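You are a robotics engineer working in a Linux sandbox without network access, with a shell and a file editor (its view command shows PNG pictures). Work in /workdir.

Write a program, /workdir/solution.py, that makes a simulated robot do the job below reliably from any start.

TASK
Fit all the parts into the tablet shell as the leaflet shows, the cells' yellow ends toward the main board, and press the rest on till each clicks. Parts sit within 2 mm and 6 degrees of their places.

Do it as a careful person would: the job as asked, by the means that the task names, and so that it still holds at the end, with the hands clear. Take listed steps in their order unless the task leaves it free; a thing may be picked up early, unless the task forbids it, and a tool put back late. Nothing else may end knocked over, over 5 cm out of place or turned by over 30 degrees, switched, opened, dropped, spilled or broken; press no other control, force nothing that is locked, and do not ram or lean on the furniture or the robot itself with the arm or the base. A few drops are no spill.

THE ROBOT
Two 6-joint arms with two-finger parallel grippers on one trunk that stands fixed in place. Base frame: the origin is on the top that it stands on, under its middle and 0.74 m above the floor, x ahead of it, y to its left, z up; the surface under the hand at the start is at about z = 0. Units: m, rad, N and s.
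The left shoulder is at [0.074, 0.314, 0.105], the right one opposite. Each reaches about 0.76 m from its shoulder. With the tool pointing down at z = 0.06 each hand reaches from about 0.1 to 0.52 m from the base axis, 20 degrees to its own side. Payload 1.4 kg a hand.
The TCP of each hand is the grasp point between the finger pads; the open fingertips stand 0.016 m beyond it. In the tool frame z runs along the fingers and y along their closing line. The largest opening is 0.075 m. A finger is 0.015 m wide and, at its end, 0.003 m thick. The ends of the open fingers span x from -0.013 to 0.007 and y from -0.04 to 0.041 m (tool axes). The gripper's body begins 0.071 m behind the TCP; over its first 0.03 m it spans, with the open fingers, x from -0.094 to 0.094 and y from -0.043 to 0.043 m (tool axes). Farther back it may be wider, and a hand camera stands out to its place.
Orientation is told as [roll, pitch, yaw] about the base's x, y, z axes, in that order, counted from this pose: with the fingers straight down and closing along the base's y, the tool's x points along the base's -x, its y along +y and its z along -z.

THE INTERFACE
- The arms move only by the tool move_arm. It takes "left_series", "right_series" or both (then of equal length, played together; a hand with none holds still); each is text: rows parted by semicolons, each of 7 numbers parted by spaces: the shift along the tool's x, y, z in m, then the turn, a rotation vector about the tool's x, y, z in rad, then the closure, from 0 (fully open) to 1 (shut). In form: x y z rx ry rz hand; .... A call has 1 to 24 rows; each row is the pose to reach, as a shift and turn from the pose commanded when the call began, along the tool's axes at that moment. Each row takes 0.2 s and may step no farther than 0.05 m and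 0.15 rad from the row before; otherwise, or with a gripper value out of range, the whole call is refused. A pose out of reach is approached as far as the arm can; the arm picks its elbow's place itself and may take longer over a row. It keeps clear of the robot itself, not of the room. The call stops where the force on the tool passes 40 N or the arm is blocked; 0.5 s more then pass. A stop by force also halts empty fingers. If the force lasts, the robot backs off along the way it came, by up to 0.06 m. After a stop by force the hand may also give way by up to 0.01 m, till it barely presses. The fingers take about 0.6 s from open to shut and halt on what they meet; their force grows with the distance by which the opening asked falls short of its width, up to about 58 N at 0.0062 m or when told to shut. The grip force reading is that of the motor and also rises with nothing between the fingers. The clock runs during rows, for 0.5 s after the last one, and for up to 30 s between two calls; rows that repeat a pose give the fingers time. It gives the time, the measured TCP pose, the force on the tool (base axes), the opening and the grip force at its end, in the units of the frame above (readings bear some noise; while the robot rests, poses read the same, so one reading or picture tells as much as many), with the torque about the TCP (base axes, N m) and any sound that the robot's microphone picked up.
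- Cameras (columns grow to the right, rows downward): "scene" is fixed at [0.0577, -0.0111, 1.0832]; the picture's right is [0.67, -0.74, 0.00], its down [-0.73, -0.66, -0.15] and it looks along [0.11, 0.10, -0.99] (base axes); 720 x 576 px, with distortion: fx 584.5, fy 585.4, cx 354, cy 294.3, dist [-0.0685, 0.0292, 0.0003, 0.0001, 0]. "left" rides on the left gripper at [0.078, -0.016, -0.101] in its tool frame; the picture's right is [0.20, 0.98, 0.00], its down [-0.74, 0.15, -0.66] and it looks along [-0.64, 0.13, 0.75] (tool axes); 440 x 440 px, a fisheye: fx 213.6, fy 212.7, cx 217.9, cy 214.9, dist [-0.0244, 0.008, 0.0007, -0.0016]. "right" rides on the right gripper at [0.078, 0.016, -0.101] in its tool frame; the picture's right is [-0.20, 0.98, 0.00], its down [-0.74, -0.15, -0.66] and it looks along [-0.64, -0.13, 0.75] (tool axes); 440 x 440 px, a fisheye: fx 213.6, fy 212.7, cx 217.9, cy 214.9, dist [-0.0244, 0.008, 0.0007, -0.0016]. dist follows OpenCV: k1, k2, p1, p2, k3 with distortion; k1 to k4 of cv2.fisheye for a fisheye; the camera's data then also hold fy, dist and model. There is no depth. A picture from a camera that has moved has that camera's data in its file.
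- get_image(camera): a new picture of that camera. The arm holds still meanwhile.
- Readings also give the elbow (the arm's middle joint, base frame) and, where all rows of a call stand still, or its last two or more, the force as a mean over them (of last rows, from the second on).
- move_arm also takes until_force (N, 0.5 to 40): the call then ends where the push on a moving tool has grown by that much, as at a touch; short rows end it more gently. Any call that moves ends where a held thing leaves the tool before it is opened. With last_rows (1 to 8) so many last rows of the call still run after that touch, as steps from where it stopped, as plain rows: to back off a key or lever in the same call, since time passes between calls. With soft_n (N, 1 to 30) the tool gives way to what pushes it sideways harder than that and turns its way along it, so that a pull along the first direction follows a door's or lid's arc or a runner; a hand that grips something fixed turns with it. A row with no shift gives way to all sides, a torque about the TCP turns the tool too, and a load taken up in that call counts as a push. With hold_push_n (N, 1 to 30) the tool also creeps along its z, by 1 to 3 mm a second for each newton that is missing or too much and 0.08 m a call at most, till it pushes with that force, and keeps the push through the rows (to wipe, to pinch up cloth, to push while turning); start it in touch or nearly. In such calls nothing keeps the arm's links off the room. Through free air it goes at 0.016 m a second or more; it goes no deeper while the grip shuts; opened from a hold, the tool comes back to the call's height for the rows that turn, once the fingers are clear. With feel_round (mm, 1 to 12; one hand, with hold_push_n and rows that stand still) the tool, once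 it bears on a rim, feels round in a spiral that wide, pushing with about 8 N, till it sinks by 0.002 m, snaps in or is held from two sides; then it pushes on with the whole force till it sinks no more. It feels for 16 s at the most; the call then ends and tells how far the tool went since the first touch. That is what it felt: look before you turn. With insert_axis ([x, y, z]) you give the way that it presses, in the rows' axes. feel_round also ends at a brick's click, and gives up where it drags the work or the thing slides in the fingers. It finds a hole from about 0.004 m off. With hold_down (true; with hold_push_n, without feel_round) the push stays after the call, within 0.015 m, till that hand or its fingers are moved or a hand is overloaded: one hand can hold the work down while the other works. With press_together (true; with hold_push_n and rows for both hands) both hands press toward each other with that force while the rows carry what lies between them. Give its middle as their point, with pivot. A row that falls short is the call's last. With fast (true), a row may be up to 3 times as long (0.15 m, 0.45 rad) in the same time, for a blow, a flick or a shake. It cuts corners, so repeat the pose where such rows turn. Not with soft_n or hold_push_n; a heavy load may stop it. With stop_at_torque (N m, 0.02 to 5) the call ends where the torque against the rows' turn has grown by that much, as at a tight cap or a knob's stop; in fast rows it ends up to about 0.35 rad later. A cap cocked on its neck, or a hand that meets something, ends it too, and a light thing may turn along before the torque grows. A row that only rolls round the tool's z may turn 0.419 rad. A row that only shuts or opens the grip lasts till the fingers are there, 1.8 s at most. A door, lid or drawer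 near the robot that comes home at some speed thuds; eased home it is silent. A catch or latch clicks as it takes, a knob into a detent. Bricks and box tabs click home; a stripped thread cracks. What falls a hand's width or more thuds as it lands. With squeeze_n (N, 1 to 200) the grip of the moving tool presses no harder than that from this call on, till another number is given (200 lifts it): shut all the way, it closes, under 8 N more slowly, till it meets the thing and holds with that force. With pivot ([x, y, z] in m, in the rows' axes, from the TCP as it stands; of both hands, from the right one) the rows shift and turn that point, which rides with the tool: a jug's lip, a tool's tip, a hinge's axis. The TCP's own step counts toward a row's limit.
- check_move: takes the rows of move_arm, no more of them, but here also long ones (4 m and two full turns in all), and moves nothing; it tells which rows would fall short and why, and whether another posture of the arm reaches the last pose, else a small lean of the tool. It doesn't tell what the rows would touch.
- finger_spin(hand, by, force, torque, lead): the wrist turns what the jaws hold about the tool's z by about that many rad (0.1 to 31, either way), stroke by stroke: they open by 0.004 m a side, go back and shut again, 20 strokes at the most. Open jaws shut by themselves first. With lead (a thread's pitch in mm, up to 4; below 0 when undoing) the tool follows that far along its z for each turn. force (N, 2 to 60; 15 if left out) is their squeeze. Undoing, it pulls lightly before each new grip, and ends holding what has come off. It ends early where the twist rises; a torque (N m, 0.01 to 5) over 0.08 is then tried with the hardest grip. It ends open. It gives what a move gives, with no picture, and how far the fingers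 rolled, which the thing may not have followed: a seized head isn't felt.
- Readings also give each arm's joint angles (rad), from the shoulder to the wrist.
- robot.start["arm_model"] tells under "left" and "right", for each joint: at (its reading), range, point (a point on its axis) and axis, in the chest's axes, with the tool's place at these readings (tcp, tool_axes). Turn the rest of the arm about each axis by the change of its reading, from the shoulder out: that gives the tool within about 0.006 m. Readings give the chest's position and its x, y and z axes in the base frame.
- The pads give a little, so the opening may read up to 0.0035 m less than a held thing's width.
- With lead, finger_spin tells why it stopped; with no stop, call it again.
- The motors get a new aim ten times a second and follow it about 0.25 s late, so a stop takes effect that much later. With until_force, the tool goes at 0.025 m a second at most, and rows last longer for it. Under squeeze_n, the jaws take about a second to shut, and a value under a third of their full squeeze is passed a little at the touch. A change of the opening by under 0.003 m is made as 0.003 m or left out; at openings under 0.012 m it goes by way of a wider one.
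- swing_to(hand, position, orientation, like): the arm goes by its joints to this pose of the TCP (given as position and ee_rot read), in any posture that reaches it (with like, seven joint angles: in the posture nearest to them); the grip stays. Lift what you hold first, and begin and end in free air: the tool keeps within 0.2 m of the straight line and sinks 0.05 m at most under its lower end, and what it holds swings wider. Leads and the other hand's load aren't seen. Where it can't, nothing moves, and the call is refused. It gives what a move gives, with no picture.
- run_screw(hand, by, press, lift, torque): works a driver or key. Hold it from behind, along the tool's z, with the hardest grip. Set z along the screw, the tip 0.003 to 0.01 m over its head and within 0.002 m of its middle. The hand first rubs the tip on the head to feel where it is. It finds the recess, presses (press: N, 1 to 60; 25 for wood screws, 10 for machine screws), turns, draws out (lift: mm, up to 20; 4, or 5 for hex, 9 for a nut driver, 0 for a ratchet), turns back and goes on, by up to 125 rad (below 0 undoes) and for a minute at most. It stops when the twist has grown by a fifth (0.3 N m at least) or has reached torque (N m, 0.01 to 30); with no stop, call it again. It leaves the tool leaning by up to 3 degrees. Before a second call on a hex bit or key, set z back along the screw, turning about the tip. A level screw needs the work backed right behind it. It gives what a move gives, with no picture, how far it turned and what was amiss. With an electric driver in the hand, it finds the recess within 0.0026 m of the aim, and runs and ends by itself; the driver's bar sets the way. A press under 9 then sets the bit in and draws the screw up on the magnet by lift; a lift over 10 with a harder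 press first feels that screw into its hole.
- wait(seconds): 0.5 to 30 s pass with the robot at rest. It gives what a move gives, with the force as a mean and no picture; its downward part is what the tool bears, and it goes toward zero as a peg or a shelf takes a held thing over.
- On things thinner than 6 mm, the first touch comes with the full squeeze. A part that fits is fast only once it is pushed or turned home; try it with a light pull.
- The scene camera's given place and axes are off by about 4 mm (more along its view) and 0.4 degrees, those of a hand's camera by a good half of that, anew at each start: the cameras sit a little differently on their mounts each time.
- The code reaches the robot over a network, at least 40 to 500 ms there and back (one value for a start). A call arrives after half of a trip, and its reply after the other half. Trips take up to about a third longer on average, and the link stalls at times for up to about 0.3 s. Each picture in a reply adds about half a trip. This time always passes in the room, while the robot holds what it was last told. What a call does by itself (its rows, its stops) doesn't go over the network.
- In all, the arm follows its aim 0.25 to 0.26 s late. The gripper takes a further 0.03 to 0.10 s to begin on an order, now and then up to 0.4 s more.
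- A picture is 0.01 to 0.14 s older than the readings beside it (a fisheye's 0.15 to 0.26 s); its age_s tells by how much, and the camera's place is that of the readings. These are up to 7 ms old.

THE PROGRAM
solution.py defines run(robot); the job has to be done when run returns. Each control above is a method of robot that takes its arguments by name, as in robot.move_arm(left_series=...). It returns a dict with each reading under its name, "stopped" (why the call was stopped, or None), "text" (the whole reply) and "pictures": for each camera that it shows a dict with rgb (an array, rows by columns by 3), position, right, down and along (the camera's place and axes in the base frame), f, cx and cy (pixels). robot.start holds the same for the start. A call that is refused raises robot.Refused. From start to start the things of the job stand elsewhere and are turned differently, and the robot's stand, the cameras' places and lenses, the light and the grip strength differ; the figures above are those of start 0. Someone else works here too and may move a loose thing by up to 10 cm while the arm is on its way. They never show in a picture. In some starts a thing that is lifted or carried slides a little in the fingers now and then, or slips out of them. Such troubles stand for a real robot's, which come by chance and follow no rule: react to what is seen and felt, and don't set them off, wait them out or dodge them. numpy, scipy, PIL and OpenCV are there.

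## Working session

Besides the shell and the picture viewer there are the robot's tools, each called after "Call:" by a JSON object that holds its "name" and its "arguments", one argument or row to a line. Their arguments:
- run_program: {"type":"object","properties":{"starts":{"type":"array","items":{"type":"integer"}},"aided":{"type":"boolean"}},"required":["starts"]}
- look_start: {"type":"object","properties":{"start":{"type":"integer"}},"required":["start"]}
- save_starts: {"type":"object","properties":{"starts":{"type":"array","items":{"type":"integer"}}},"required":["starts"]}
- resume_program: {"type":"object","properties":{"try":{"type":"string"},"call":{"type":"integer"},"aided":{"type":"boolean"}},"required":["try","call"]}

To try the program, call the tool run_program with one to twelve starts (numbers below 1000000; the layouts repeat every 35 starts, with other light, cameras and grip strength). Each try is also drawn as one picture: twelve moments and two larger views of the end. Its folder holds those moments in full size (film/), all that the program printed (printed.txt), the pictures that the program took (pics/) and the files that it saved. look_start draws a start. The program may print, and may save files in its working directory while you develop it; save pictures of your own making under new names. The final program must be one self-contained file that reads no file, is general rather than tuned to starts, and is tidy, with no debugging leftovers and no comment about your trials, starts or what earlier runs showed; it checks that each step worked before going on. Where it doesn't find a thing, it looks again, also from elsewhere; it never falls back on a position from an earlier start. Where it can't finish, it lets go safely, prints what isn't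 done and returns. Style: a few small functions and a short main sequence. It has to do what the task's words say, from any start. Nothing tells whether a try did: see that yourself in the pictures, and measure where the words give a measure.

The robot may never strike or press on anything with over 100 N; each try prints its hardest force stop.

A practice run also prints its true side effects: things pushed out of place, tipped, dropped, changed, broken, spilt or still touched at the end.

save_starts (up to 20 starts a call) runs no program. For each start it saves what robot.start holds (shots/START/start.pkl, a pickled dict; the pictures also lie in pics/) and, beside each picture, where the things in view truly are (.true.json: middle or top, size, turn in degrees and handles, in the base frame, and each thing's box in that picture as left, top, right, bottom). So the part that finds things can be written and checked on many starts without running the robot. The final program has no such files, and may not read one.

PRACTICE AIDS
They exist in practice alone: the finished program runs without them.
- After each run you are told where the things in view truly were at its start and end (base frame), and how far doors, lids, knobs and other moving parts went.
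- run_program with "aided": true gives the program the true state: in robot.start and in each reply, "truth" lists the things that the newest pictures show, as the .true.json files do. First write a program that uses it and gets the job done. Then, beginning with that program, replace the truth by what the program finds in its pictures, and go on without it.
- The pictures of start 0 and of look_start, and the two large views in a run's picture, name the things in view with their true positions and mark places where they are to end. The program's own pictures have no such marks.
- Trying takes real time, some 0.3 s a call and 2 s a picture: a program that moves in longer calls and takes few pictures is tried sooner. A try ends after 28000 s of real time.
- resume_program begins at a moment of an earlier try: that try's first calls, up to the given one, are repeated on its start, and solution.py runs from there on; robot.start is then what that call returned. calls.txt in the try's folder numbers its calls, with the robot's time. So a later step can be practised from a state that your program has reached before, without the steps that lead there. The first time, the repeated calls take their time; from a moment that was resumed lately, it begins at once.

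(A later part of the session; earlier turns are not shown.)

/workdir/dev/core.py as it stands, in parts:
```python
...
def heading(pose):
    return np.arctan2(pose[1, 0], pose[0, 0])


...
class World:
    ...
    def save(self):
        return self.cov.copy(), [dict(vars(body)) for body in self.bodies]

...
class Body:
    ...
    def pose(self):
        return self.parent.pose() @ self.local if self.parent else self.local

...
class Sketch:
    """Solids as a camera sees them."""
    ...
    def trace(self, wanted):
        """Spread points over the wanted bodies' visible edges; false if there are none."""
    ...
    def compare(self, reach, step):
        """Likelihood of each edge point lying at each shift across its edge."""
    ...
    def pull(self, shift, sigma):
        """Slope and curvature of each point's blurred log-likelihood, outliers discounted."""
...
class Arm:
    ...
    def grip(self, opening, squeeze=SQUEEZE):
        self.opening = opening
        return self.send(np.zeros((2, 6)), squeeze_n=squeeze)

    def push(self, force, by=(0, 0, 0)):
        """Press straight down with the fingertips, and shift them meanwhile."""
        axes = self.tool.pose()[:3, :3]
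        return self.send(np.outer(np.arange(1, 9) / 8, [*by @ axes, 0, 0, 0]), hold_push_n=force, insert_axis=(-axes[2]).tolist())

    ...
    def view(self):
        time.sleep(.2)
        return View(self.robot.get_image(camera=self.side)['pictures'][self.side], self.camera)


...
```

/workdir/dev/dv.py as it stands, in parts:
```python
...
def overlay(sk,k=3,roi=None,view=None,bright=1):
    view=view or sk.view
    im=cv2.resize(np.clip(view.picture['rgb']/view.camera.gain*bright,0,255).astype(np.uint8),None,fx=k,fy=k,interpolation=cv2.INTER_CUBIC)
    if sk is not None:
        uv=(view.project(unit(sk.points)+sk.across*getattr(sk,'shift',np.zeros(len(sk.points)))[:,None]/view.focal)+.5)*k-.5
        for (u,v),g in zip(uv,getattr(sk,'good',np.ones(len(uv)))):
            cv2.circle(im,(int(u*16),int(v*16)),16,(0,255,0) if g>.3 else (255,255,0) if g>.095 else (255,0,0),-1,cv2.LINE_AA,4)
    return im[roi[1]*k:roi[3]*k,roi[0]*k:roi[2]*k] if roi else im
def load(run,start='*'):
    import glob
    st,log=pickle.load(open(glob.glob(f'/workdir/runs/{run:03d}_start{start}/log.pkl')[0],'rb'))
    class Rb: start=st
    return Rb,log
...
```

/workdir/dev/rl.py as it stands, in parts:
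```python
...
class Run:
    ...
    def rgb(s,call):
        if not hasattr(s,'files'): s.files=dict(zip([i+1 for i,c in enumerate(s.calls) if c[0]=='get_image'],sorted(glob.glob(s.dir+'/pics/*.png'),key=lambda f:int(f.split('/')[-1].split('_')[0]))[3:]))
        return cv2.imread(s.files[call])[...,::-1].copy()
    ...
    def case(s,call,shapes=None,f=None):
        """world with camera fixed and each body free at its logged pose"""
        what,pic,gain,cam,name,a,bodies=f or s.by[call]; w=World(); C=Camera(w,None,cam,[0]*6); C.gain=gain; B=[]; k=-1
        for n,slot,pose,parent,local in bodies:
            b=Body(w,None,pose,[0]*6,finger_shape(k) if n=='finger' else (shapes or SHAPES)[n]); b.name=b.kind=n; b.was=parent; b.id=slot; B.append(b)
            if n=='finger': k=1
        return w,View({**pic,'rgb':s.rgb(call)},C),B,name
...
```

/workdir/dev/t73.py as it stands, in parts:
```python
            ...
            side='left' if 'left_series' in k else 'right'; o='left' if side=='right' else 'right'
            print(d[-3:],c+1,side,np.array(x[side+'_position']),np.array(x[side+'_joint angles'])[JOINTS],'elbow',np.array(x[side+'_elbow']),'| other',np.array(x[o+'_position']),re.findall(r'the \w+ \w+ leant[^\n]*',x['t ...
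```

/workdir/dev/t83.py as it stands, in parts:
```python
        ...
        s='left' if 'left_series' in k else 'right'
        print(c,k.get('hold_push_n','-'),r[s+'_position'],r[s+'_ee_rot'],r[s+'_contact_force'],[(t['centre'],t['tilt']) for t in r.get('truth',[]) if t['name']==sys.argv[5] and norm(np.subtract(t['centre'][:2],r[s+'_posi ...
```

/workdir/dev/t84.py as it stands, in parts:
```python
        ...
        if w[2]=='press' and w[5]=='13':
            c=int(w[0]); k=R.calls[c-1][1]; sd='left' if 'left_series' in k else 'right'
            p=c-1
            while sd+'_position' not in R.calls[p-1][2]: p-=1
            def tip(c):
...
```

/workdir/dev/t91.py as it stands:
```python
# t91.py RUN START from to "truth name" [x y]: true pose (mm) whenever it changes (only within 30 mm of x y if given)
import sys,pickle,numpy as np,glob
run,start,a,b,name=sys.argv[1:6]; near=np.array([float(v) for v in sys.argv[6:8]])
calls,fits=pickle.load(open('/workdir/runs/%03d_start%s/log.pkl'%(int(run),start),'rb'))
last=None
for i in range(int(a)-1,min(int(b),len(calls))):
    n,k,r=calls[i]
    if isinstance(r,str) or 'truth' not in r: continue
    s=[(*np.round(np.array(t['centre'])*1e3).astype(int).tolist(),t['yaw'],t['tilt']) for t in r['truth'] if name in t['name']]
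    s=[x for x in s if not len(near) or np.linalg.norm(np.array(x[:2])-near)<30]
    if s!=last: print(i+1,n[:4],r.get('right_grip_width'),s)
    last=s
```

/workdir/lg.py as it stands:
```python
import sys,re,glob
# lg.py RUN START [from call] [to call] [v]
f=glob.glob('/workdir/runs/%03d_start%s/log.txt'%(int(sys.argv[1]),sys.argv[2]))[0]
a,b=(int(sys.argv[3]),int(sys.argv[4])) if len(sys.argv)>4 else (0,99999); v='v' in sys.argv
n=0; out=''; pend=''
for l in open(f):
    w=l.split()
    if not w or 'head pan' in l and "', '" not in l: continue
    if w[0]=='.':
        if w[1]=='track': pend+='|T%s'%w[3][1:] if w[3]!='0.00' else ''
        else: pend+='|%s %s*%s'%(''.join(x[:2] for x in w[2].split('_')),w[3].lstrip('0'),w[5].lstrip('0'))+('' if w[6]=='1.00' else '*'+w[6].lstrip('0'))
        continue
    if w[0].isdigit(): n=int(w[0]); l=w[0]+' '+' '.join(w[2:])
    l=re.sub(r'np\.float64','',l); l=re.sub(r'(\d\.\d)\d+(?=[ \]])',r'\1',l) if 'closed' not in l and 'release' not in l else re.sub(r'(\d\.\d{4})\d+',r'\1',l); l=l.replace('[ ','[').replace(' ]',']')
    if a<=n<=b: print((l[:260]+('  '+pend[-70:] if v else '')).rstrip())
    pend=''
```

Call:
{"name": "run_program", "arguments": {
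  "starts": [286,294,299,300,302,303],
  "aided": true
}}

```text
start 286: the program ran to its end; ended at 630 s after 353 calls; force stops 0; side effects: none; picture: runs/032_start286/film.png
truly, at the start (base frame, m): battery cell middle [0.229, -0.008, 0.002], turned 104.0 degrees; battery cell middle [-0.044, -0.344, 0.002], turned -174.0 degrees; main board middle [0.054, -0.45, 0.002], turned 142.0 degrees; short ribbon middle [0.063, -0.713, 0.013], turned -98.0 degrees; short ribbon middle [0.057, -0.757, 0.013], turned -98.0 degrees; speaker box middle [0.22, -0.089, 0.015], turned -90.0 degrees; speaker box middle [0.22, -0.133, 0.015], turned -90.0 degrees; speaker box middle [0.22, -0.177, 0.015], turned -90.0 degrees; speaker box middle [0.22, -0.221, 0.015], turned -90.0 degrees; large camera middle [0.15, -0.155, 0.015], turned -90.0 degrees; small camera middle [0.15, -0.205, 0.015], turned -90.0 degrees; vibration motor middle [0.15, -0.105, 0.014], turned -90.0 degrees; charging board middle [0.072, -0.647, 0.014], turned 82.0 degrees; long ribbon middle [0.191, -0.778, 0.013], turned -98.0 degrees; long shield can middle [0.132, -0.709, 0.013], turned -98.0 degrees; short shield can middle [0.14, -0.65, 0.013], turned -98.0 degrees
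truly, at the end (base frame, m): battery cell middle [0.229, -0.008, 0.002], turned 104.0 degrees; battery cell middle [-0.044, -0.344, 0.002], turned -174.0 degrees; main board middle [0.263, -0.41, 0.021], turned -90.0 degrees; short ribbon middle [0.063, -0.713, 0.013], turned -98.0 degrees; short ribbon middle [0.057, -0.757, 0.013], turned -98.0 degrees; speaker box middle [0.22, -0.089, 0.015], turned -90.0 degrees; speaker box middle [0.22, -0.133, 0.015], turned -90.0 degrees; speaker box middle [0.22, -0.177, 0.015], turned -90.0 degrees; speaker box middle [0.22, -0.221, 0.015], turned -90.0 degrees; large camera middle [0.15, -0.155, 0.015], turned -90.0 degrees; small camera middle [0.15, -0.205, 0.015], turned -90.0 degrees; vibration motor middle [0.15, -0.105, 0.014], turned -90.0 degrees; long ribbon middle [0.191, -0.778, 0.013], turned -98.0 degrees; long shield can middle [0.132, -0.709, 0.013], turned -98.0 degrees; short shield can middle [0.14, -0.65, 0.013], turned -98.0 degrees; leaflet middle [0.451, -0.491, 0.133], turned -93.0 degrees
Stopped, as the cell is not found. Not fitted: cell, cell, speaker, speaker, speaker, speaker, motor, large camera, small camera, spreader, long can, short can, short ribbon, short ribbon, long ribbon

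start 294: the program ran to its end; ended at 1187 s after 1135 calls; force stops 0; side effects: none; picture: runs/032_start294/film.png
truly, at the start (base frame, m): battery cell middle [0.264, 0.034, 0.002], turned -11.0 degrees; battery cell middle [0.144, -0.072, 0.005], turned -12.0 degrees; main board middle [0.095, -0.445, 0.002], turned 56.0 degrees; short ribbon middle [0.106, -0.655, 0.013], turned -94.0 degrees; short ribbon middle [0.102, -0.699, 0.013], turned -94.0 degrees; speaker box middle [0.278, -0.046, 0.015], turned -91.0 degrees; speaker box middle [0.277, -0.09, 0.015], turned -91.0 degrees; speaker box middle [0.277, -0.134, 0.015], turned -91.0 degrees; speaker box middle [0.277, -0.178, 0.015], turned -91.0 degrees; large camera middle [0.207, -0.111, 0.015], turned -91.0 degrees; small camera middle [0.207, -0.161, 0.015], turned -91.0 degrees; vibration motor middle [0.208, -0.061, 0.014], turned -91.0 degrees; charging board middle [0.11, -0.59, 0.014], turned 86.0 degrees; long ribbon middle [0.237, -0.713, 0.013], turned -94.0 degrees; long shield can middle [0.174, -0.647, 0.013], turned -94.0 degrees; short shield can middle [0.178, -0.587, 0.013], turned -94.0 degrees
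truly, at the end (base frame, m): battery cell middle [0.251, -0.32, 0.02], turned -90.0 degrees; battery cell middle [0.251, -0.4, 0.02], turned -90.0 degrees; main board middle [0.313, -0.36, 0.021], turned -90.0 degrees; short ribbon middle [0.104, -0.66, 0.013], turned -97.0 degrees; short ribbon middle [0.099, -0.704, 0.013], turned -98.0 degrees; speaker box middle [0.217, -0.459, 0.021], turned -90.0 degrees; speaker box middle [0.313, -0.459, 0.021], turned -90.0 degrees; large camera middle [0.315, -0.29, 0.021], turned -90.0 degrees; small camera middle [0.315, -0.43, 0.02], turned -90.0 degrees; charging board middle [0.198, -0.36, 0.02], turned -90.0 degrees; long ribbon middle [0.25, -0.36, 0.024], turned 90.0 degrees; long shield can middle [0.319, -0.336, 0.023], turned -90.0 degrees; short shield can middle [0.319, -0.382, 0.023], turned -90.0 degrees; copper heat spreader middle [0.227, -0.633, 0.013], turned -97.0 degrees; leaflet middle [0.52, -0.446, 0.133], turned -81.0 degrees
Stopped, as the long ribbon does not stay in its seat. Not fitted: spreader, short ribbon, short ribbon, long ribbon

start 299: the program ran to its end; ended at 1071 s after 778 calls; force stops 0; side effects: none; picture: runs/032_start299/film.png
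truly, at the start (base frame, m): battery cell middle [0.471, -0.074, 0.002], turned 162.0 degrees; battery cell middle [0.125, -0.099, 0.006], turned -179.0 degrees; main board middle [0.106, -0.46, 0.002], turned -72.0 degrees; short ribbon middle [0.255, -0.687, 0.013], turned -114.0 degrees; short ribbon middle [0.237, -0.727, 0.013], turned -114.0 degrees; speaker box middle [0.206, -0.082, 0.015], turned -56.0 degrees; speaker box middle [0.231, -0.119, 0.015], turned -56.0 degrees; speaker box middle [0.256, -0.155, 0.015], turned -56.0 degrees; speaker box middle [0.281, -0.191, 0.015], turned -56.0 degrees; large camera middle [0.186, -0.176, 0.015], turned -56.0 degrees; small camera middle [0.214, -0.218, 0.015], turned -56.0 degrees; vibration motor middle [0.159, -0.136, 0.014], turned -55.0 degrees; charging board middle [0.282, -0.627, 0.014], turned 66.0 degrees; long ribbon middle [0.358, -0.786, 0.013], turned -114.0 degrees; long shield can middle [0.322, -0.703, 0.013], turned -114.0 degrees; short shield can middle [0.347, -0.648, 0.013], turned -114.0 degrees
truly, at the end (base frame, m): battery cell middle [0.301, -0.45, 0.02], turned -90.0 degrees; battery cell middle [0.301, -0.37, 0.02], turned -90.0 degrees; main board middle [0.363, -0.41, 0.021], turned -90.0 degrees; short ribbon middle [0.34, -0.37, 0.024], turned -90.0 degrees; short ribbon middle [0.341, -0.45, 0.024], turned -90.0 degrees; speaker box middle [0.267, -0.311, 0.021], turned -90.0 degrees; speaker box middle [0.363, -0.311, 0.021], turned -90.0 degrees; speaker box middle [0.363, -0.509, 0.021], turned -90.0 degrees; speaker box middle [0.267, -0.509, 0.021], turned -90.0 degrees; large camera middle [0.365, -0.34, 0.021], turned -90.0 degrees; small camera middle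 [0.365, -0.48, 0.02], turned -90.0 degrees; vibration motor middle [0.315, -0.311, 0.02], turned -87.0 degrees; charging board middle [0.248, -0.41, 0.02], turned -90.0 degrees; long ribbon middle [0.302, -0.41, 0.024], turned -89.0 degrees; copper heat spreader middle [0.369, -0.407, 0.024], turned -91.0 degrees

start 300: the program ran to its end; ended at 1136 s after 1170 calls; force stops 0; side effects: none; picture: runs/032_start300/film.png
truly, at the start (base frame, m): battery cell middle [0.295, 0.054, 0.006], turned -24.0 degrees; battery cell middle [0.206, -0.317, 0.006], turned -127.0 degrees; main board middle [0.181, -0.833, 0.002], turned -25.0 degrees; short ribbon middle [0.142, -0.663, 0.013], turned -94.0 degrees; short ribbon middle [0.139, -0.707, 0.013], turned -94.0 degrees; speaker box middle [0.319, -0.096, 0.015], turned -92.0 degrees; speaker box middle [0.318, -0.14, 0.015], turned -92.0 degrees; speaker box middle [0.316, -0.184, 0.015], turned -92.0 degrees; speaker box middle [0.315, -0.228, 0.015], turned -92.0 degrees; large camera middle [0.247, -0.16, 0.015], turned -92.0 degrees; small camera middle [0.245, -0.21, 0.015], turned -92.0 degrees; vibration motor middle [0.249, -0.11, 0.014], turned -92.0 degrees; charging board middle [0.147, -0.598, 0.014], turned 86.0 degrees; long ribbon middle [0.273, -0.721, 0.013], turned -94.0 degrees; long shield can middle [0.211, -0.655, 0.013], turned -94.0 degrees; short shield can middle [0.215, -0.596, 0.013], turned -94.0 degrees
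truly, at the end (base frame, m): battery cell middle [0.301, -0.45, 0.02], turned -90.0 degrees; main board middle [0.363, -0.41, 0.021], turned -90.0 degrees; short ribbon middle [0.341, -0.45, 0.024], turned -90.0 degrees; speaker box middle [0.267, -0.311, 0.021], turned -91.0 degrees; speaker box middle [0.267, -0.509, 0.021], turned -90.0 degrees; speaker box middle [0.363, -0.509, 0.021], turned -90.0 degrees; small camera middle [0.365, -0.48, 0.02], turned -90.0 degrees; charging board middle [0.248, -0.41, 0.02], turned -89.0 degrees; copper heat spreader middle [0.369, -0.407, 0.024], turned -90.0 degrees

start 302: the program ran to its end; ended at 911 s after 775 calls; force stops 0; side effects: none; picture: runs/032_start302/film.png
truly, at the start (base frame, m): battery cell middle [0.407, 0.432, 0.011], turned -151.0 degrees; battery cell middle [0.433, 0.187, 0.002], turned 36.0 degrees; main board middle [0.151, -0.117, 0.004], turned 178.0 degrees; short ribbon middle [0.235, -0.2, 0.013], turned -90.0 degrees; short ribbon middle [0.236, -0.244, 0.013], turned -90.0 degrees; speaker box middle [0.33, 0.421, 0.015], turned -96.0 degrees; speaker box middle [0.325, 0.377, 0.015], turned -96.0 degrees; speaker box middle [0.32, 0.333, 0.015], turned -96.0 degrees; speaker box middle [0.315, 0.29, 0.015], turned -96.0 degrees; large camera middle [0.253, 0.363, 0.015], turned -96.0 degrees; small camera middle [0.248, 0.313, 0.015], turned -96.0 degrees; vibration motor middle [0.259, 0.413, 0.014], turned -96.0 degrees; charging board middle [0.235, -0.134, 0.014], turned 90.0 degrees; long ribbon middle [0.371, -0.247, 0.013], turned -90.0 degrees; long shield can middle [0.303, -0.186, 0.013], turned -90.0 degrees; short shield can middle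 [0.303, -0.126, 0.013], turned -90.0 degrees
truly, at the end (base frame, m): battery cell middle [0.301, 0.13, 0.02], turned -90.0 degrees; battery cell middle [0.301, 0.05, 0.02], turned -90.0 degrees; main board middle [0.363, 0.09, 0.021], turned -90.0 degrees; short ribbon middle [0.341, 0.05, 0.024], turned -91.0 degrees; short ribbon middle [0.34, 0.13, 0.024], turned -88.0 degrees; speaker box middle [0.363, -0.009, 0.021], turned -90.0 degrees; speaker box middle [0.267, -0.009, 0.021], turned -90.0 degrees; speaker box middle [0.363, 0.189, 0.021], turned -90.0 degrees; speaker box middle [0.267, 0.189, 0.021], turned -90.0 degrees; large camera middle [0.365, 0.16, 0.021], turned -89.0 degrees; small camera middle [0.365, 0.02, 0.02], turned -90.0 degrees; vibration motor middle [0.315, 0.189, 0.02], turned -90.0 degrees; charging board middle [0.248, 0.09, 0.02], turned -90.0 degrees; long ribbon middle [0.302, 0.09, 0.024], turned -90.0 degrees; long shield can middle [0.369, 0.114, 0.023], turned -91.0 degrees; short shield can middle [0.369, 0.068, 0.023], turned -90.0 degrees

start 303: the program ran to its end; ended at 901 s after 827 calls; force stops 0; side effects: none; picture: runs/032_start303/film.png
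truly, at the start (base frame, m): battery cell middle [0.427, 0.201, 0.006], turned -137.0 degrees; battery cell middle [0.442, 0.065, 0.002], turned 81.0 degrees; main board middle [0.163, -0.128, 0.007], turned 83.0 degrees; short ribbon middle [0.195, -0.18, 0.013], turned -88.0 degrees; short ribbon middle [0.196, -0.224, 0.013], turned -88.0 degrees; speaker box middle [0.312, 0.451, 0.015], turned -81.0 degrees; speaker box middle [0.319, 0.408, 0.015], turned -81.0 degrees; speaker box middle [0.326, 0.364, 0.015], turned -81.0 degrees; speaker box middle [0.333, 0.321, 0.015], turned -81.0 degrees; large camera middle [0.254, 0.375, 0.015], turned -81.0 degrees; small camera middle [0.262, 0.326, 0.015], turned -81.0 degrees; vibration motor middle [0.246, 0.424, 0.014], turned -81.0 degrees; charging board middle [0.192, -0.115, 0.014], turned 92.0 degrees; long ribbon middle [0.331, -0.224, 0.013], turned -88.0 degrees; long shield can middle [0.262, -0.165, 0.013], turned -88.0 degrees; short shield can middle [0.26, -0.105, 0.013], turned -88.0 degrees
truly, at the end (base frame, m): battery cell middle [0.301, 0.13, 0.02], turned -90.0 degrees; battery cell middle [0.301, 0.05, 0.02], turned -90.0 degrees; main board middle [0.363, 0.09, 0.021], turned -90.0 degrees; short ribbon middle [0.34, 0.05, 0.024], turned -91.0 degrees; short ribbon middle [0.34, 0.13, 0.024], turned -89.0 degrees; speaker box middle [0.267, -0.009, 0.021], turned -90.0 degrees; speaker box middle [0.363, -0.009, 0.021], turned -90.0 degrees; speaker box middle [0.363, 0.189, 0.021], turned -90.0 degrees; speaker box middle [0.267, 0.189, 0.021], turned -90.0 degrees; large camera middle [0.365, 0.16, 0.021], turned -90.0 degrees; small camera middle [0.365, 0.02, 0.02], turned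 -90.0 degrees; vibration motor middle [0.315, 0.189, 0.02], turned -89.0 degrees; charging board middle [0.248, 0.09, 0.02], turned -90.0 degrees; long ribbon middle [0.302, 0.09, 0.024], turned -90.0 degrees; copper heat spreader middle [0.369, 0.093, 0.024], turned -90.0 degrees
```

```bash
cd /workdir; python3 ls.py 32
```

```text
286 | 114:ce R8 !lean !reach !reach | 126:ce R8 f | 132:ce R8 !chk !chk f | 183:ce R8 !chk f | 253:ce R7 !chk !chk !chk !chk END353
294 | 15:mabo R2 !chk R3 !chk R3 cdpP+ | 363:sp R2 cdpppppP+ | 412:loca R2 cdspP+ | 506:lori R1 | 518:lori R3 f | 539:lori R10 R14 R23 c | 564:lori R24 c | 581:lori R24 f | 595:lori R6 c !left | 615:lori R9 cdpppppppp | 677:lori R3 cdpppp | 715:lori R3 cdppppspppp | 780:lori R3 cdpppppppp | 842:lori R6 cdpppppppp | 895:lori R3 cdpppppppppppp | 961:lori R3 cdpppppppppppp | 1027:lori R3 cdpppppppp | 1081:lori R3 cdpppppppp END1135
299 | 127:ce R5~ cd | 635:shri R1~ cdspP+ | 700:sp R4~ c~ !reachdP+ END778
300 | 15:mabo R8 R9 R7 | 49:mabo R7 | 83:mabo R7 | 117:mabo R8 | 149:mabo R9 | 181:mabo R9 | 207:mabo R10~ | 226:mabo R10~~ | 261:mabo R10 | 293:mabo R11 c !reachdpP+ | 420:ce R2 R2 cd+ | 541:smca R1 cdsP+ | 594:sp R1 cdsspppP+ | 889:shri R1 cdssssss | 1022:shri R1 c !popdpppppppP+ | 1076:shri R1 cdsP+ | 1129:sp R2 cdP+ END1170
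302 | 15:mabo L2 cdppppspppppP+ | 448:sp L2 cdppppppP+ | 509:loca R5 cds !reachpP+ | 729:sp R4 cdpP+ END775
303 |  !lean f | 527:shca L2~ | 663:shri L6 cdsss f | 783:sp L4 cdP+ END827
```

```bash
cd /workdir && python3 lg.py 32 286 114 200 | cut -c1-260 | head -50; python3 lg.py 30 286 104 116 | cut -c1-200
```

```text
114 DONE charging board [0.0 0.0 0.0 -0.0 -0.1 0.8]
114 PART cell 0
114 plan 8.0 right lean 0.3 (5, 0, np.True_) False [-40. -14. 18.]
117 ! move_arm ["stopped in row 10 (right hand): the arm was blocked (arm near the robot's body); the commanded pose is now the measured one"]
121 ! move_arm ["right hand out of reach, approached as far as the arm can: row 1 (row 1: the arm would meet the robot's body; short by 0.0 m and 0.0 rad)"]
123 ! move_arm ["right hand out of reach, approached as far as the arm can: row 1 (row 1: the arm would meet the robot's body; short by 0.0 m and 0.0 rad)"]
126 lies [-25.5 -245.3 -18.1 -16.4 5.4 -1460.2]
126 PART cell 1
126 plan 8.2 right lean 0.1 (5, 0, np.False_) False [-40. -14. 18.]
132 settled [12.1 -15.2]
132 found cell score 0.8 [-54.9 -342.9 -0.1] -174.3275697980057
132 lies [-25.3 -245.4 -18.8 -17.5 2.6 -1460.4]
132 PART cell 2
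132 plan 8.2 right lean 0.1 (5, 0, np.False_) False [-40. -14. 18.]
139 ! check_move ["right hand would fall short: row 3, 4, 5, 6, 7 (row 3: the arm would meet the robot's body; short by 0.0 m and 0.1 rad; another posture of the arm reaches the last pose)"]
151 ! check_move ["right hand would fall short: row 9 (row 9: the arm would meet the robot's body; short by 0.0 m and 0.0 rad; another posture of the arm reaches the last pose)"]
183 settled [6.5 -9.6]
183 found cell score 0.8 [-56.9 -343.0 -0.0] -174.2756651982207
183 lies [-25.1 -245.4 -19.2 -7.7 4.6 -1459.6]
183 PART cell 3
183 plan 8.0 right lean 0.1 (5, 0, np.False_) False [-40. -14. 18.]
190 ! check_move ["right hand would fall short: row 3, 4, 5, 6, 7 (row 3: the arm would meet the robot's body; short by 0.0 m and 0.1 rad; another posture of the arm reaches the last pose)"]
104 DONE charging board [0.0 -0.0 0.0 0.0 -0.1 2.4]
104 PART cell 0
104 plan 7.8 right lean 0.3 (5, 0, np.True_) False [-40. -14. 18.]
111 miss [0.0 -1.0 0.7 -6.7 -2.4 3.6] 0.84
113 miss [0.3 -0.0 0.0 -1.1 -2.3 -2.3] 0.81
114 closed 0.0545 [-0.27 -0.34 0.16 0.83 -0.45 3.96] plan z 1.6 [-1. -0.6 3.]
115 clasp [-0.0 0.7 -0.0 -1.2 0.4 -1.9]
```

```bash
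cd /workdir && cat > dev/t93.py <<'EOF'
# t93.py RUN START from to : arm state per call
import sys,pickle,numpy as np
run,start,a,b=sys.argv[1:5]
calls,fits=pickle.load(open('/workdir/runs/%03d_start%s/log.pkl'%(int(run),start),'rb'))
for i in range(int(a)-1,min(int(b),len(calls))):
    n,k,r=calls[i]
    if isinstance(r,str): print(i+1,n,'REFUSED',r[:150]); continue
    side='left' if 'left_series' in k or k.get('camera')=='left' or k.get('hand')=='left' else 'right'
    if n=='get_image':
        if len(sys.argv)>5: print(i+1,'img',k['camera'])
        continue
    if n=='check_move': print(i+1,'chk',r['text'][:120].replace('right hand would fall short','')); continue
    q=r[side+'_joint angles']
    print(i+1,n[:4],side[0],str(k.get(side+'_series','')).count(';')+1,(np.array(r[side+'_position'])*1e3).round(1).tolist(),[round(q[j],2) for j in (0,1,3,4,5,6)],r[side+'_grip_width'],r[side+'_contact_force'],{a:b for a,b in k.items() if a in('hold_push_n','squeeze_n')} or '',(r['stopped'] or '')[:70])
EOF
python3 dev/t93.py 32 286 112 140; python3 dev/t93.py 30 286 103 112; python3 lg.py 32 286 116 133 v | cut -c1-120 | head -60
```

```text
112 move r 3 [140.6, -405.0, 66.8] [-0.56, -0.22, 2.32, 1.23, 1.73, -0.49] 0.0 [-0.6, -1.1, -0.7]  
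113 swin r 1 [140.5, -405.0, 66.6] [-0.56, -0.22, 2.32, 1.23, 1.73, -0.49] 0.0 [0.0, 0.5, -0.1]  
115 chk every row is in reach
116 chk every row is in reach
117 move r 17 [44.9, -433.4, 75.5] [-1.28, -0.23, 2.3, 1.26, 1.76, -0.55] 0.0751 [-0.8, 0.3, -0.8]  stopped in row 10 (right hand): the arm was blocked (arm near the robo
118 swing_to REFUSED it found no way there; nothing moved
120 move r 2 [44.8, -434.1, 75.8] [-1.28, -0.23, 2.3, 1.26, 1.76, -0.55] 0.0632 [0.3, 1.1, -0.1] {'squeeze_n': 18} 
121 move r 9 [44.8, -434.1, 75.8] [-1.28, -0.23, 2.3, 1.26, 1.76, -0.55] 0.0632 [0.3, 0.1, 0.2]  
122 swing_to REFUSED it found no way there; nothing moved
123 move r 9 [44.1, -434.0, 75.7] [-1.29, -0.23, 2.3, 1.26, 1.76, -0.55] 0.0632 [0.2, -0.2, -0.2]  
124 swing_to REFUSED it found no way there; nothing moved
125 move r 3 [43.5, -430.7, 118.3] [-1.28, -0.27, 2.15, 1.45, 1.75, -0.54] 0.0632 [0.2, 0.4, -0.8]  
126 swin r 1 [43.4, -430.7, 118.2] [-1.28, -0.26, 2.15, 1.45, 1.75, -0.54] 0.0632 [-0.5, -0.5, 0.4]  
127 chk every row is in reach
128 chk every row is in reach
129 move r 11 [-64.3, -364.6, 66.9] [-2.3, -0.4, 2.4, 1.16, 1.69, -0.77] 0.0751 [0.4, 0.2, 1.6]  
131 wait r 1 [-64.1, -364.3, 66.8] [-2.3, -0.4, 2.4, 1.16, 1.69, -0.77] 0.0751 [0.7, 0.3, -0.1]  
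133 chk every row is in reach
134 chk every row is in reach
135 move r 1 [-63.2, -365.6, 66.3] [-2.29, -0.41, 2.4, 1.15, 1.68, -0.77] 0.0749 [-0.6, -2.0, 0.5]  
137 wait r 1 [-63.1, -365.6, 66.2] [-2.29, -0.41, 2.4, 1.15, 1.68, -0.77] 0.0751 [-2.4, -0.5, 0.5]  
139 chk : row 3, 4, 5, 6, 7 (row 3: the arm would meet the robot's body; short by 0.028 m and 0.105 r
140 chk every row is in reach
103 swin r 1 [140.2, -405.8, 67.1] [-0.56, -0.22, 2.32, 1.22, 1.73, -0.5] 0.0 [-0.8, -0.8, -0.7]  
105 chk every row is in reach
106 chk every row is in reach
107 move r 17 [-61.4, -369.4, 64.1] [-2.18, -0.22, 2.34, 1.2, 1.78, -0.63] 0.0751 [-0.3, -1.1, -0.1]  
109 move r 2 [-61.8, -367.9, 63.3] [-2.18, -0.22, 2.35, 1.2, 1.78, -0.64] 0.0632 [0.4, 0.2, 0.9] {'squeeze_n': 18} 
110 move r 2 [-64.5, -373.2, 32.1] [-2.18, -0.17, 2.43, 1.03, 1.78, -0.64] 0.0632 [-0.3, -0.3, 1.2]  
112 move r 2 [-63.6, -373.7, 21.9] [-2.17, -0.15, 2.47, 0.98, 1.78, -0.63] 0.0632 [0.1, -0.2, 1.7]  
117 ! move_arm ["stopped in row 10 (right hand): the arm was blocked (arm near the robot's body); the commanded pose is 
121 ! move_arm ["right hand out of reach, approached as far as the arm can: row 1 (row 1: the arm would meet the robot's
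123 ! move_arm ["right hand out of reach, approached as far as the arm can: row 1 (row 1: the arm would meet the robot's
126 lies [-25.5 -245.3 -18.1 -16.4 5.4 -1460.2]
126 PART cell 1
126 plan 8.2 right lean 0.1 (5, 0, np.False_) False [-40. -14. 18.]
132 settled [12.1 -15.2]  *.93|ce .80*.27|ce .59*.02|ce .52*.01|ce .35*.02|ce .13*.00|ce .93*.94
132 found cell score 0.8 [-54.9 -342.9 -0.1] -174.3275697980057
132 lies [-25.3 -245.4 -18.8 -17.5 2.6 -1460.4]
132 PART cell 2
132 plan 8.2 right lean 0.1 (5, 0, np.False_) False [-40. -14. 18.]
```

```bash
cd /workdir && awk '/^ 126 .*plan/{f=1} f{print} /^ 139/{exit}' runs/032_start286/log.txt | grep -v "match cell" | cut -c1-100 | head -50; cd dev; rm -f ../v/a.png; python3 - <<'EOF'
from rl import *
R=Run(32,'286'); ims=[]
for c in (130,136):
    fs=[f for f in R.fits if f[1].get('call')==c]
    w,v,B,name=R.case(c,f=fs[0])
    sk=Sketch(v,B); sk.trace([b for b in B if b.name!='finger']); sk.compare(2,.25); sk.pull(np.zeros(len(sk.points)),.5)
    ims.append(overlay(sk,1,(0,0,440,440),v,1))
R0=Run(30,'286'); ims.append(R0.rgb(108))
from PIL import Image
Image.fromarray(np.hstack(ims)).save('/workdir/v/a.png')
EOF
```

```text
 126  165   plan 8.2 right lean 0.10 (5, 0, np.False_) False [-40. -14.  18.]
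            . track shell 0.35 265
            . track shell 0.37 267
            . track shell 0.18 296
            . match shell 0.19 382 0.12 1.00 214 -514
            . match shell 0.08 904 0.18 1.00 37 -422
            . match shell 0.20 392 0.24 1.00 218 -562
            . match shell 0.08 878 0.26 1.00 63 -421
            . match shell 0.15 390 0.17 1.00 182 -490
            . match shell 0.06 885 0.25 1.00 61 -420
            . track shell 0.54 406
 132  172    settled [ 12.16 -15.21]
 132  172 found cell score 0.87 [ -54.97 -342.98   -0.12] -174.3275697980057
 132  172    lies [  -25.3   -245.44   -18.87   -17.54     2.69 -1460.44]
 132  172 PART cell 2
 132  172   plan 8.2 right lean 0.10 (5, 0, np.False_) False [-40. -14.  18.]
            . track shell 0.33 259
            . track shell 0.33 253
            . track shell 0.14 276
            . match shell 0.07 892 0.26 1.00 63 -423
            . match shell 0.21 367 0.32 1.00 217 -529
            . match shell 0.07 685 0.16 1.00 80 -447
            . match shell 0.19 382 0.14 1.00 218 -563
            . match shell 0.09 595 0.08 1.00 47 -454
            . match shell 0.14 406 0.15 1.00 193 -520
            . track shell 0.54 406
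 139  178    ! check_move ["right hand would fall short: row 3, 4, 5, 6, 7 (row 3: the arm would mee
```

View /workdir/v/a.png

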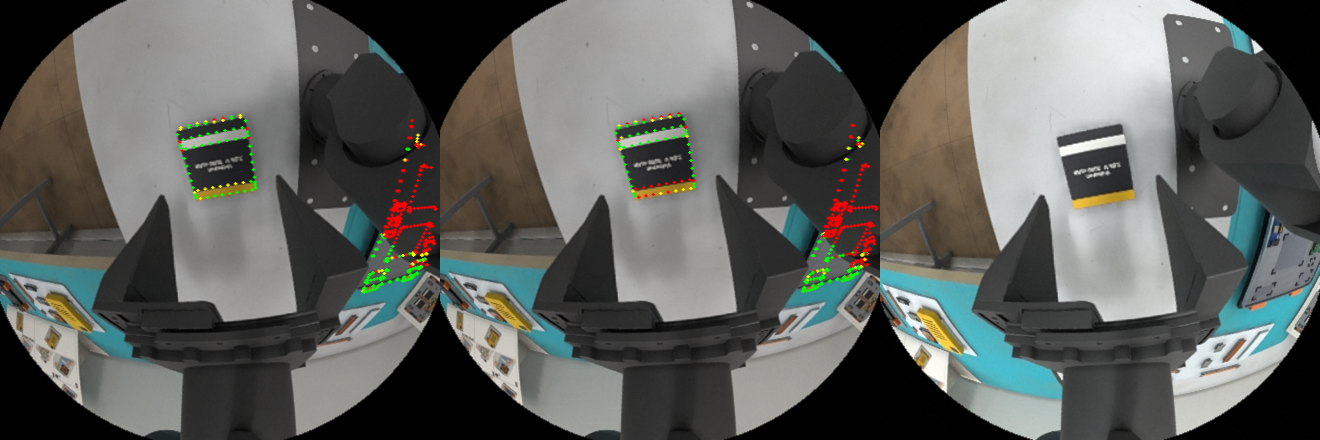

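```bash
cd /workdir && python3 lg.py 32 294 506 680 | cut -c1-150 | head -75; python3 dev/t91.py 32 294 500 720 "long ribbon" | head -60 | cut -c1-60 | paste - - -
```

```text
506 DONE short can [0.1 -0.1 0.0 0.0 -0.1 -1.7]
506 PART long ribbon 0
506 plan 1.8 right lean 0.0 (0, 0, np.False_) False [0. -13.3 22.9]
513 miss [-1.4 3.5 0.2 16.2 -23.1 11.7] 0.18
515 miss [-0.2 0.8 -0.6 2.8 3.4 7.8] 0.24
517 miss [0.3 -0.8 -0.6 1.9 3.8 1.3] 0.03
518 lies [352.2 -14.1 -10.5 4.6 -1.8 -65.2]
518 PART long ribbon 1
518 plan 3.2 right lean 0.0 (0, 0, np.False_) False [0. -13.3 22.9]
539 settled [632.9 -14.3]
539 found long ribbon score 0.8 [228.5 -708.8 11.4] -94.33996393119901
539 lies [347.7 -15.5 -11.5 -35.2 -683.3 -75.5]
539 PART long ribbon 2
539 plan 10.4 right lean -0.2 (4, 0, np.False_) True [0. -13.3 22.9]
543 plan 14.7 right lean -0.4 (4, 0, np.False_) True [0. -13.3 22.9]
547 plan 23.8 right lean 0.0 (2, 0, np.False_) True [0. -13.3 22.9]
554 miss [-1.0 -0.8 0.0 -0.0 4.4 -2.4] 0.77
556 miss [-1.2 -1.1 -0.1 0.3 -0.5 -1.3] 0.53
559 closed 0.0 [5.47 5.97 -7.13 -3.82 -79.41 -26.69] plan z 3.4 [1.5 1. 5.4]
564 lies [348.1 -15.2 -11.9 -36.8 -953.5 -71.2]
564 PART long ribbon 3
564 plan 24.6 right lean 0.0 (4, 0, np.False_) True [0. -13.3 22.9]
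571 miss [0.4 0.5 0.0 4.6 -2.3 3.1] 0.74
573 miss [-0.6 -1.3 -0.0 13.2 -3.2 1.6] 0.55
576 closed 0.0017 [2.03 9.57 -10.14 0.55 -83.89 -30.9] plan z 4.4 [0.2 1. 5.2]
581 lies [347.6 -15.3 -12.1 -43.2 -923.5 -90.8]
581 PART long ribbon 4
581 plan 24.2 right lean 0.2 (0, 0, np.True_) True [0. -13.3 22.9]
595 settled [19.0 11.5]
595 found long ribbon score 0.9 [236.9 -688.0 6.0] -111.87743546924716
595 lies [326.5 -7.1 -16.9 15.0 -18.7 -377.]
595 PART long ribbon 5
595 plan 6.8 right lean 0.1 (2, 0, np.False_) True [0. -13.3 22.9]
602 miss [-1.9 3.0 -0.6 15.5 -3.5 -12.0] 0.65
604 miss [-0.4 1.2 4.8 -16.5 16.3 -3.8] 0.67
606 miss [-0.8 0.4 0.7 -16.2 6.1 0.1] 0.64
608 miss [-0.0 -0.9 0.9 -21.5 -0.2 -0.6] 0.64
611 closed 0.0087 [1.66 -2. -2.1 15.08 -35.48 -13.36] plan z -0.5 [-0.6 0.8 9.5]
612 clasp [0.0 2.1 0.9 -35.1 29.1 -1.3]
613 ! move_arm ['stopped in row 3 (right hand): the held thing left the tool; the commanded pose is now the measured one']
615 lies [324.5 -6.3 -16.8 17.7 -85.2 -386.9]
615 PART long ribbon 6
615 plan 9.3 right lean 0.1 (0, 0, np.False_) True [0. -13.3 22.9]
622 miss [1.1 -0.8 -1.8 9.3 -8.7 -0.5] 0.64
624 miss [1.2 1.5 2.8 8.8 7.5 5.3] 0.64
626 miss [0.1 2.4 2.3 -6.7 9.0 -4.6] 0.54
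628 miss [0.7 1.1 2.1 -1.7 4.3 0.6] 0.59
631 closed 0.009 [-1.37 1.39 -2.71 14.68 -9.24 -4.83] plan z 0.4 [-0.2 3. 12.1]
632 clasp [0.0 -0.3 0.8 -19.8 6. 3.5]
636 in hand [0.12 -0.36 0.88 -32.47 4.6 -1.98] release 0.0033 0.58
638 miss [0.0 3.1 3.4 9.6 -2.9 0.7] 0.58
640 miss [-0.0 1.8 0.4 3.1 -2.7 2.6] 0.61
642 miss [-0.0 1.3 0.6 1.1 -3.0 2.1] 0.62
644 miss [0.4 0.7 0.2 2.8 0.1 -0.4] 0.70
646 miss [0.2 0.2 0.3 5.5 -0.9 -3.9] 0.70
646 drop [0.2 0.1 3.6 5.5 -0.9 -3.9]
649 lies [-0.0 0.0 0.9 -4.0 -2.8 -4.7]
653 laid [-0.1 0.0 0.8 -4.2 -1.9 -2.6]
655 miss [-0.3 0. 0.5 -2.5 5.0 -1.3] 0.79
657 press (0, 0) 13 [-0.2 0.1 12.8] []
658 press (0, 0) 22 [-0.2 -0.1 21.6] []
659 press (0, 0) 30 [-2.2 2.1 28.9] []
660 press (0, 0) 30 [-2.6 1.3 29.9] []
667 laid [-0.2 -1.0 1.0 -3.1 -11.8 -2.8]
669 miss [0.9 0.2 -0.0 -0.1 3.3 -1.2] 0.93
671 press (0, 20) 13 [0.9 -1.2 14.1] []
672 press (0, 20) 22 [-1.5 -0.1 22.] []
673 press (0, 20) 30 [-3.1 1.2 30.2] []
674 press (0, 20) 30 [-3.3 0.9 31.3] []
677 PART long ribbon 7
677 plan 3.0 right lean 0.2 (0, 0, np.True_) True [0. -13.3 22.9]
500 move 0.0 [(237, -713, 13, -94.0, 0)]	516 move 0.0177 [(237, -710, 15, -94.0, 52)]	517 get_ None [(237, -707, 11, -94.0, 62)]
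558 move 0.0175 [(237, -707, 10, -94.0, 56)]	559 move 0.0 [(238, -708, 13, -94.0, 0)]	560 move 0.0165 [(238, -708, 13, -95.0, 0)]
561 move 0.017 [(237, -708, 10, -94.0, 48)]	574 move 0.0201 [(237, -707, 10, -94.0, 46)]	575 move 0.0197 [(238, -708, 11, -95.0, 62)]
576 move 0.0017 [(243, -699, 18, 61.0, 150)]	577 move 0.018 [(241, -699, 6, 64.0, 180)]	611 move 0.0087 [(243, -697, 6, 64.0, 180)]
613 move 0.0 [(243, -698, 6, 64.0, 180)]	631 move 0.009 [(245, -694, 7, 65.0, 180)]	633 move 0.009 [(246, -698, 18, 65.0, 179)]
635 move 0.009 [(256, -375, 55, 87.0, 177)]	637 move 0.009 [(255, -360, 35, 90.0, 177)]	639 move 0.009 [(253, -360, 32, 90.0, 177)]
641 move 0.009 [(253, -360, 27, 90.0, 177)]	643 move 0.009 [(252, -360, 27, 90.0, 176)]	647 move 0.0219 [(252, -360, 24, 90.0, 180)]
661 move 0.0 [(251, -360, 24, 90.0, 180)]	675 move 0.0 [(250, -359, 24, 90.0, 180)]	689 move 0.0092 [(250, -356, 24, 89.0, 180)]
691 move 0.0092 [(246, -355, 37, 89.0, 179)]	693 move 0.0092 [(253, -361, 51, 90.0, 178)]	695 move 0.0092 [(251, -361, 32, 90.0, 178)]
697 move 0.0092 [(251, -360, 26, 90.0, 178)]	699 move 0.0162 [(251, -360, 24, 90.0, 180)]	713 move 0.0 [(250, -360, 24, 90.0, 180)]
```

```bash
cd /workdir && python3 lg.py 32 294 506 518 v | cut -c1-200; python3 dev/t93.py 32 294 508 517; cd dev; rm -f ../v/a.png; python3 - <<'EOF'
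from rl import *
R=Run(32,'294'); ims=[]
for c in (510,513,515):
    w,v,B,name=R.case(c)
    t=[b for b in B if b.name=='long ribbon']; print(c,t[0].pose()[:3,3]*1e3)
    sk=Sketch(v,B); sk.trace(t); sk.compare(2,.25); sk.pull(np.zeros(len(sk.points)),.5)
    ims.append(overlay(sk,2,(100,40,320,330),v,1))
from PIL import Image
Image.fromarray(np.hstack(ims)).save('/workdir/v/a.png')
EOF
```

```text
506 DONE short can [0.1 -0.1 0.0 0.0 -0.1 -1.7]  |T.95|shca .77*1.00*.77
506 PART long ribbon 0
506 plan 1.8 right lean 0.0 (0, 0, np.False_) False [0. -13.3 22.9]
513 miss [-1.4 3.5 0.2 16.2 -23.1 11.7] 0.18  |T.86|lori .67*1.00|lori .75*1.00|lori .23*.09*.61|T.60|lori .25*.72
515 miss [-0.2 0.8 -0.6 2.8 3.4 7.8] 0.24  |T.59|lori .32*.76*.91
517 miss [0.3 -0.8 -0.6 1.9 3.8 1.3] 0.03  |T.60|lori .18*.15
518 lies [352.2 -14.1 -10.5 4.6 -1.8 -65.2]
518 PART long ribbon 1
518 plan 3.2 right lean 0.0 (0, 0, np.False_) False [0. -13.3 22.9]
508 chk every row is in reach
509 move r 23 [235.7, -718.6, 76.4] [-1.09, 0.82, 0.85, 1.41, 1.56, -1.01] 0.0299 [1.3, -0.5, -0.2]  
511 move r 2 [235.2, -718.2, 75.9] [-1.1, 0.82, 0.85, 1.41, 1.56, -1.01] 0.0177 [-1.0, 2.0, -0.5] {'squeeze_n': 18} 
512 move r 2 [235.5, -718.9, 43.5] [-1.09, 0.83, 0.97, 1.3, 1.58, -1.0] 0.0177 [-0.8, 0.5, 0.9]  
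514 move r 2 [233.8, -721.6, 43.3] [-1.09, 0.88, 0.89, 1.36, 1.58, -1.02] 0.0177 [-2.2, 4.3, -1.0]  
516 move r 2 [233.1, -723.0, 32.0] [-1.1, 0.89, 0.92, 1.33, 1.58, -1.02] 0.0177 [-1.3, 2.5, 0.5]  
510 [ 249.04 -719.91    7.48]
513 [ 230.44 -714.34   12.24]
515 [ 230.17 -713.97   12.28]
```

View /workdir/v/a.png

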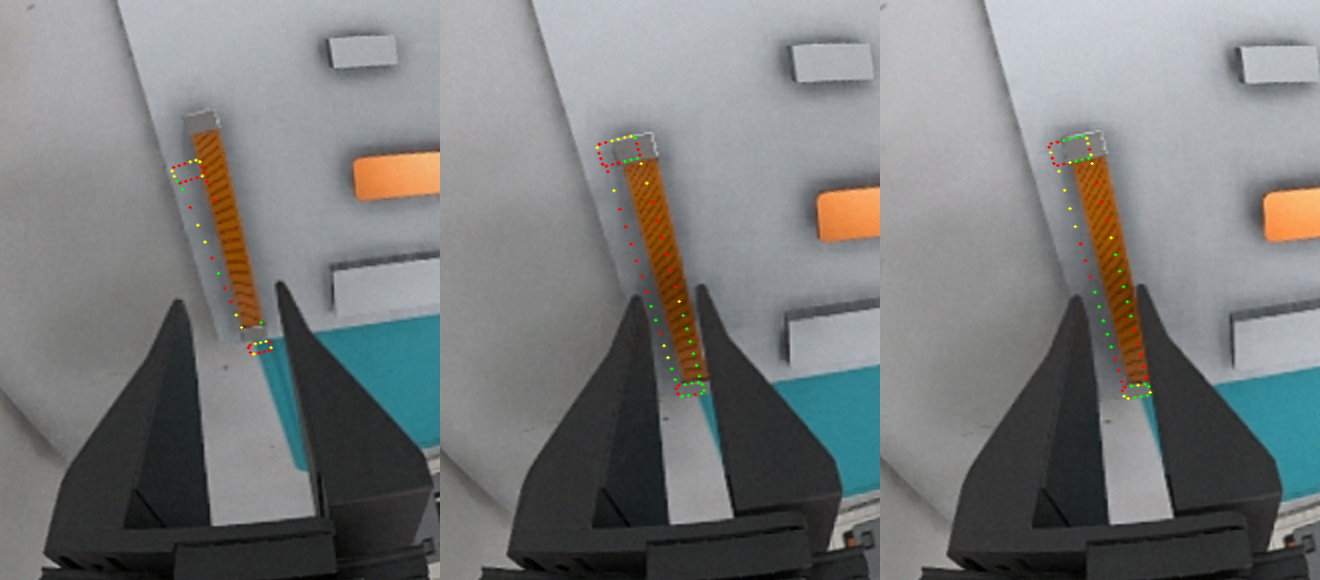

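```bash
cd /workdir/dev; rm -f ../v/a.png; python3 - <<'EOF'
from rl import *
R=Run(32,'294'); ims=[]
for c,k in ((510,1),(513,0)):
    fs=[f for f in R.fits if f[1].get('call')==c]; print(c,[(f[0],f[4],np.round(f[5],2)) for f in fs])
    w,v,B,name=R.case(c,f=fs[k])
    t=[b for b in B if b.name!='finger']; print(c,[(b.name,(b.pose()[:3,3]*1e3).round(1),round(np.degrees(heading(b.pose())),1)) for b in t if b.name in('right tray','long ribbon')], v.camera.pose()[:3,3]*1e3)
    sk=Sketch(v,B); sk.trace(t); sk.compare(2,.25); sk.pull(np.zeros(len(sk.points)),.5)
    ims.append(overlay(sk,2,(100,0,440,330),v,1))
from PIL import Image
Image.fromarray(np.hstack(ims)).save('/workdir/v/a.png')
EOF
```

```text
510 [('track', 'right tray', array([  0.86, 169.  ])), ('match', 'long ribbon', array([   0.67,   54.  ,    1.  ,    1.  ,  229.83, -714.69])), ('match', 'long ribbon', array([   0.75,   54.  ,    1.  ,    1.  ,  229.81, -714.68])), ('match', 'long ribbon', array([   0.23,   42.  ,    0.09,    0.61,  249.04, -719.91]))]
510 [('right tray', array([ 179.9, -644.3,    0.3]), np.float64(-94.5)), ('long ribbon', array([ 229.8, -714.7,   12.2]), np.float64(-94.4))] [ 155.1  -688.57  167.42]
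513 [('track', 'right tray', array([  0.6, 168. ])), ('match', 'long ribbon', array([   0.25,   62.  ,    0.72,    1.  ,  230.44, -714.34]))]
513 [('right tray', array([ 179.8, -644.3,    0.3]), np.float64(-94.5)), ('long ribbon', array([ 229.8, -714.7,   12.2]), np.float64(-94.4))] [ 155.78 -684.43  132.31]
```

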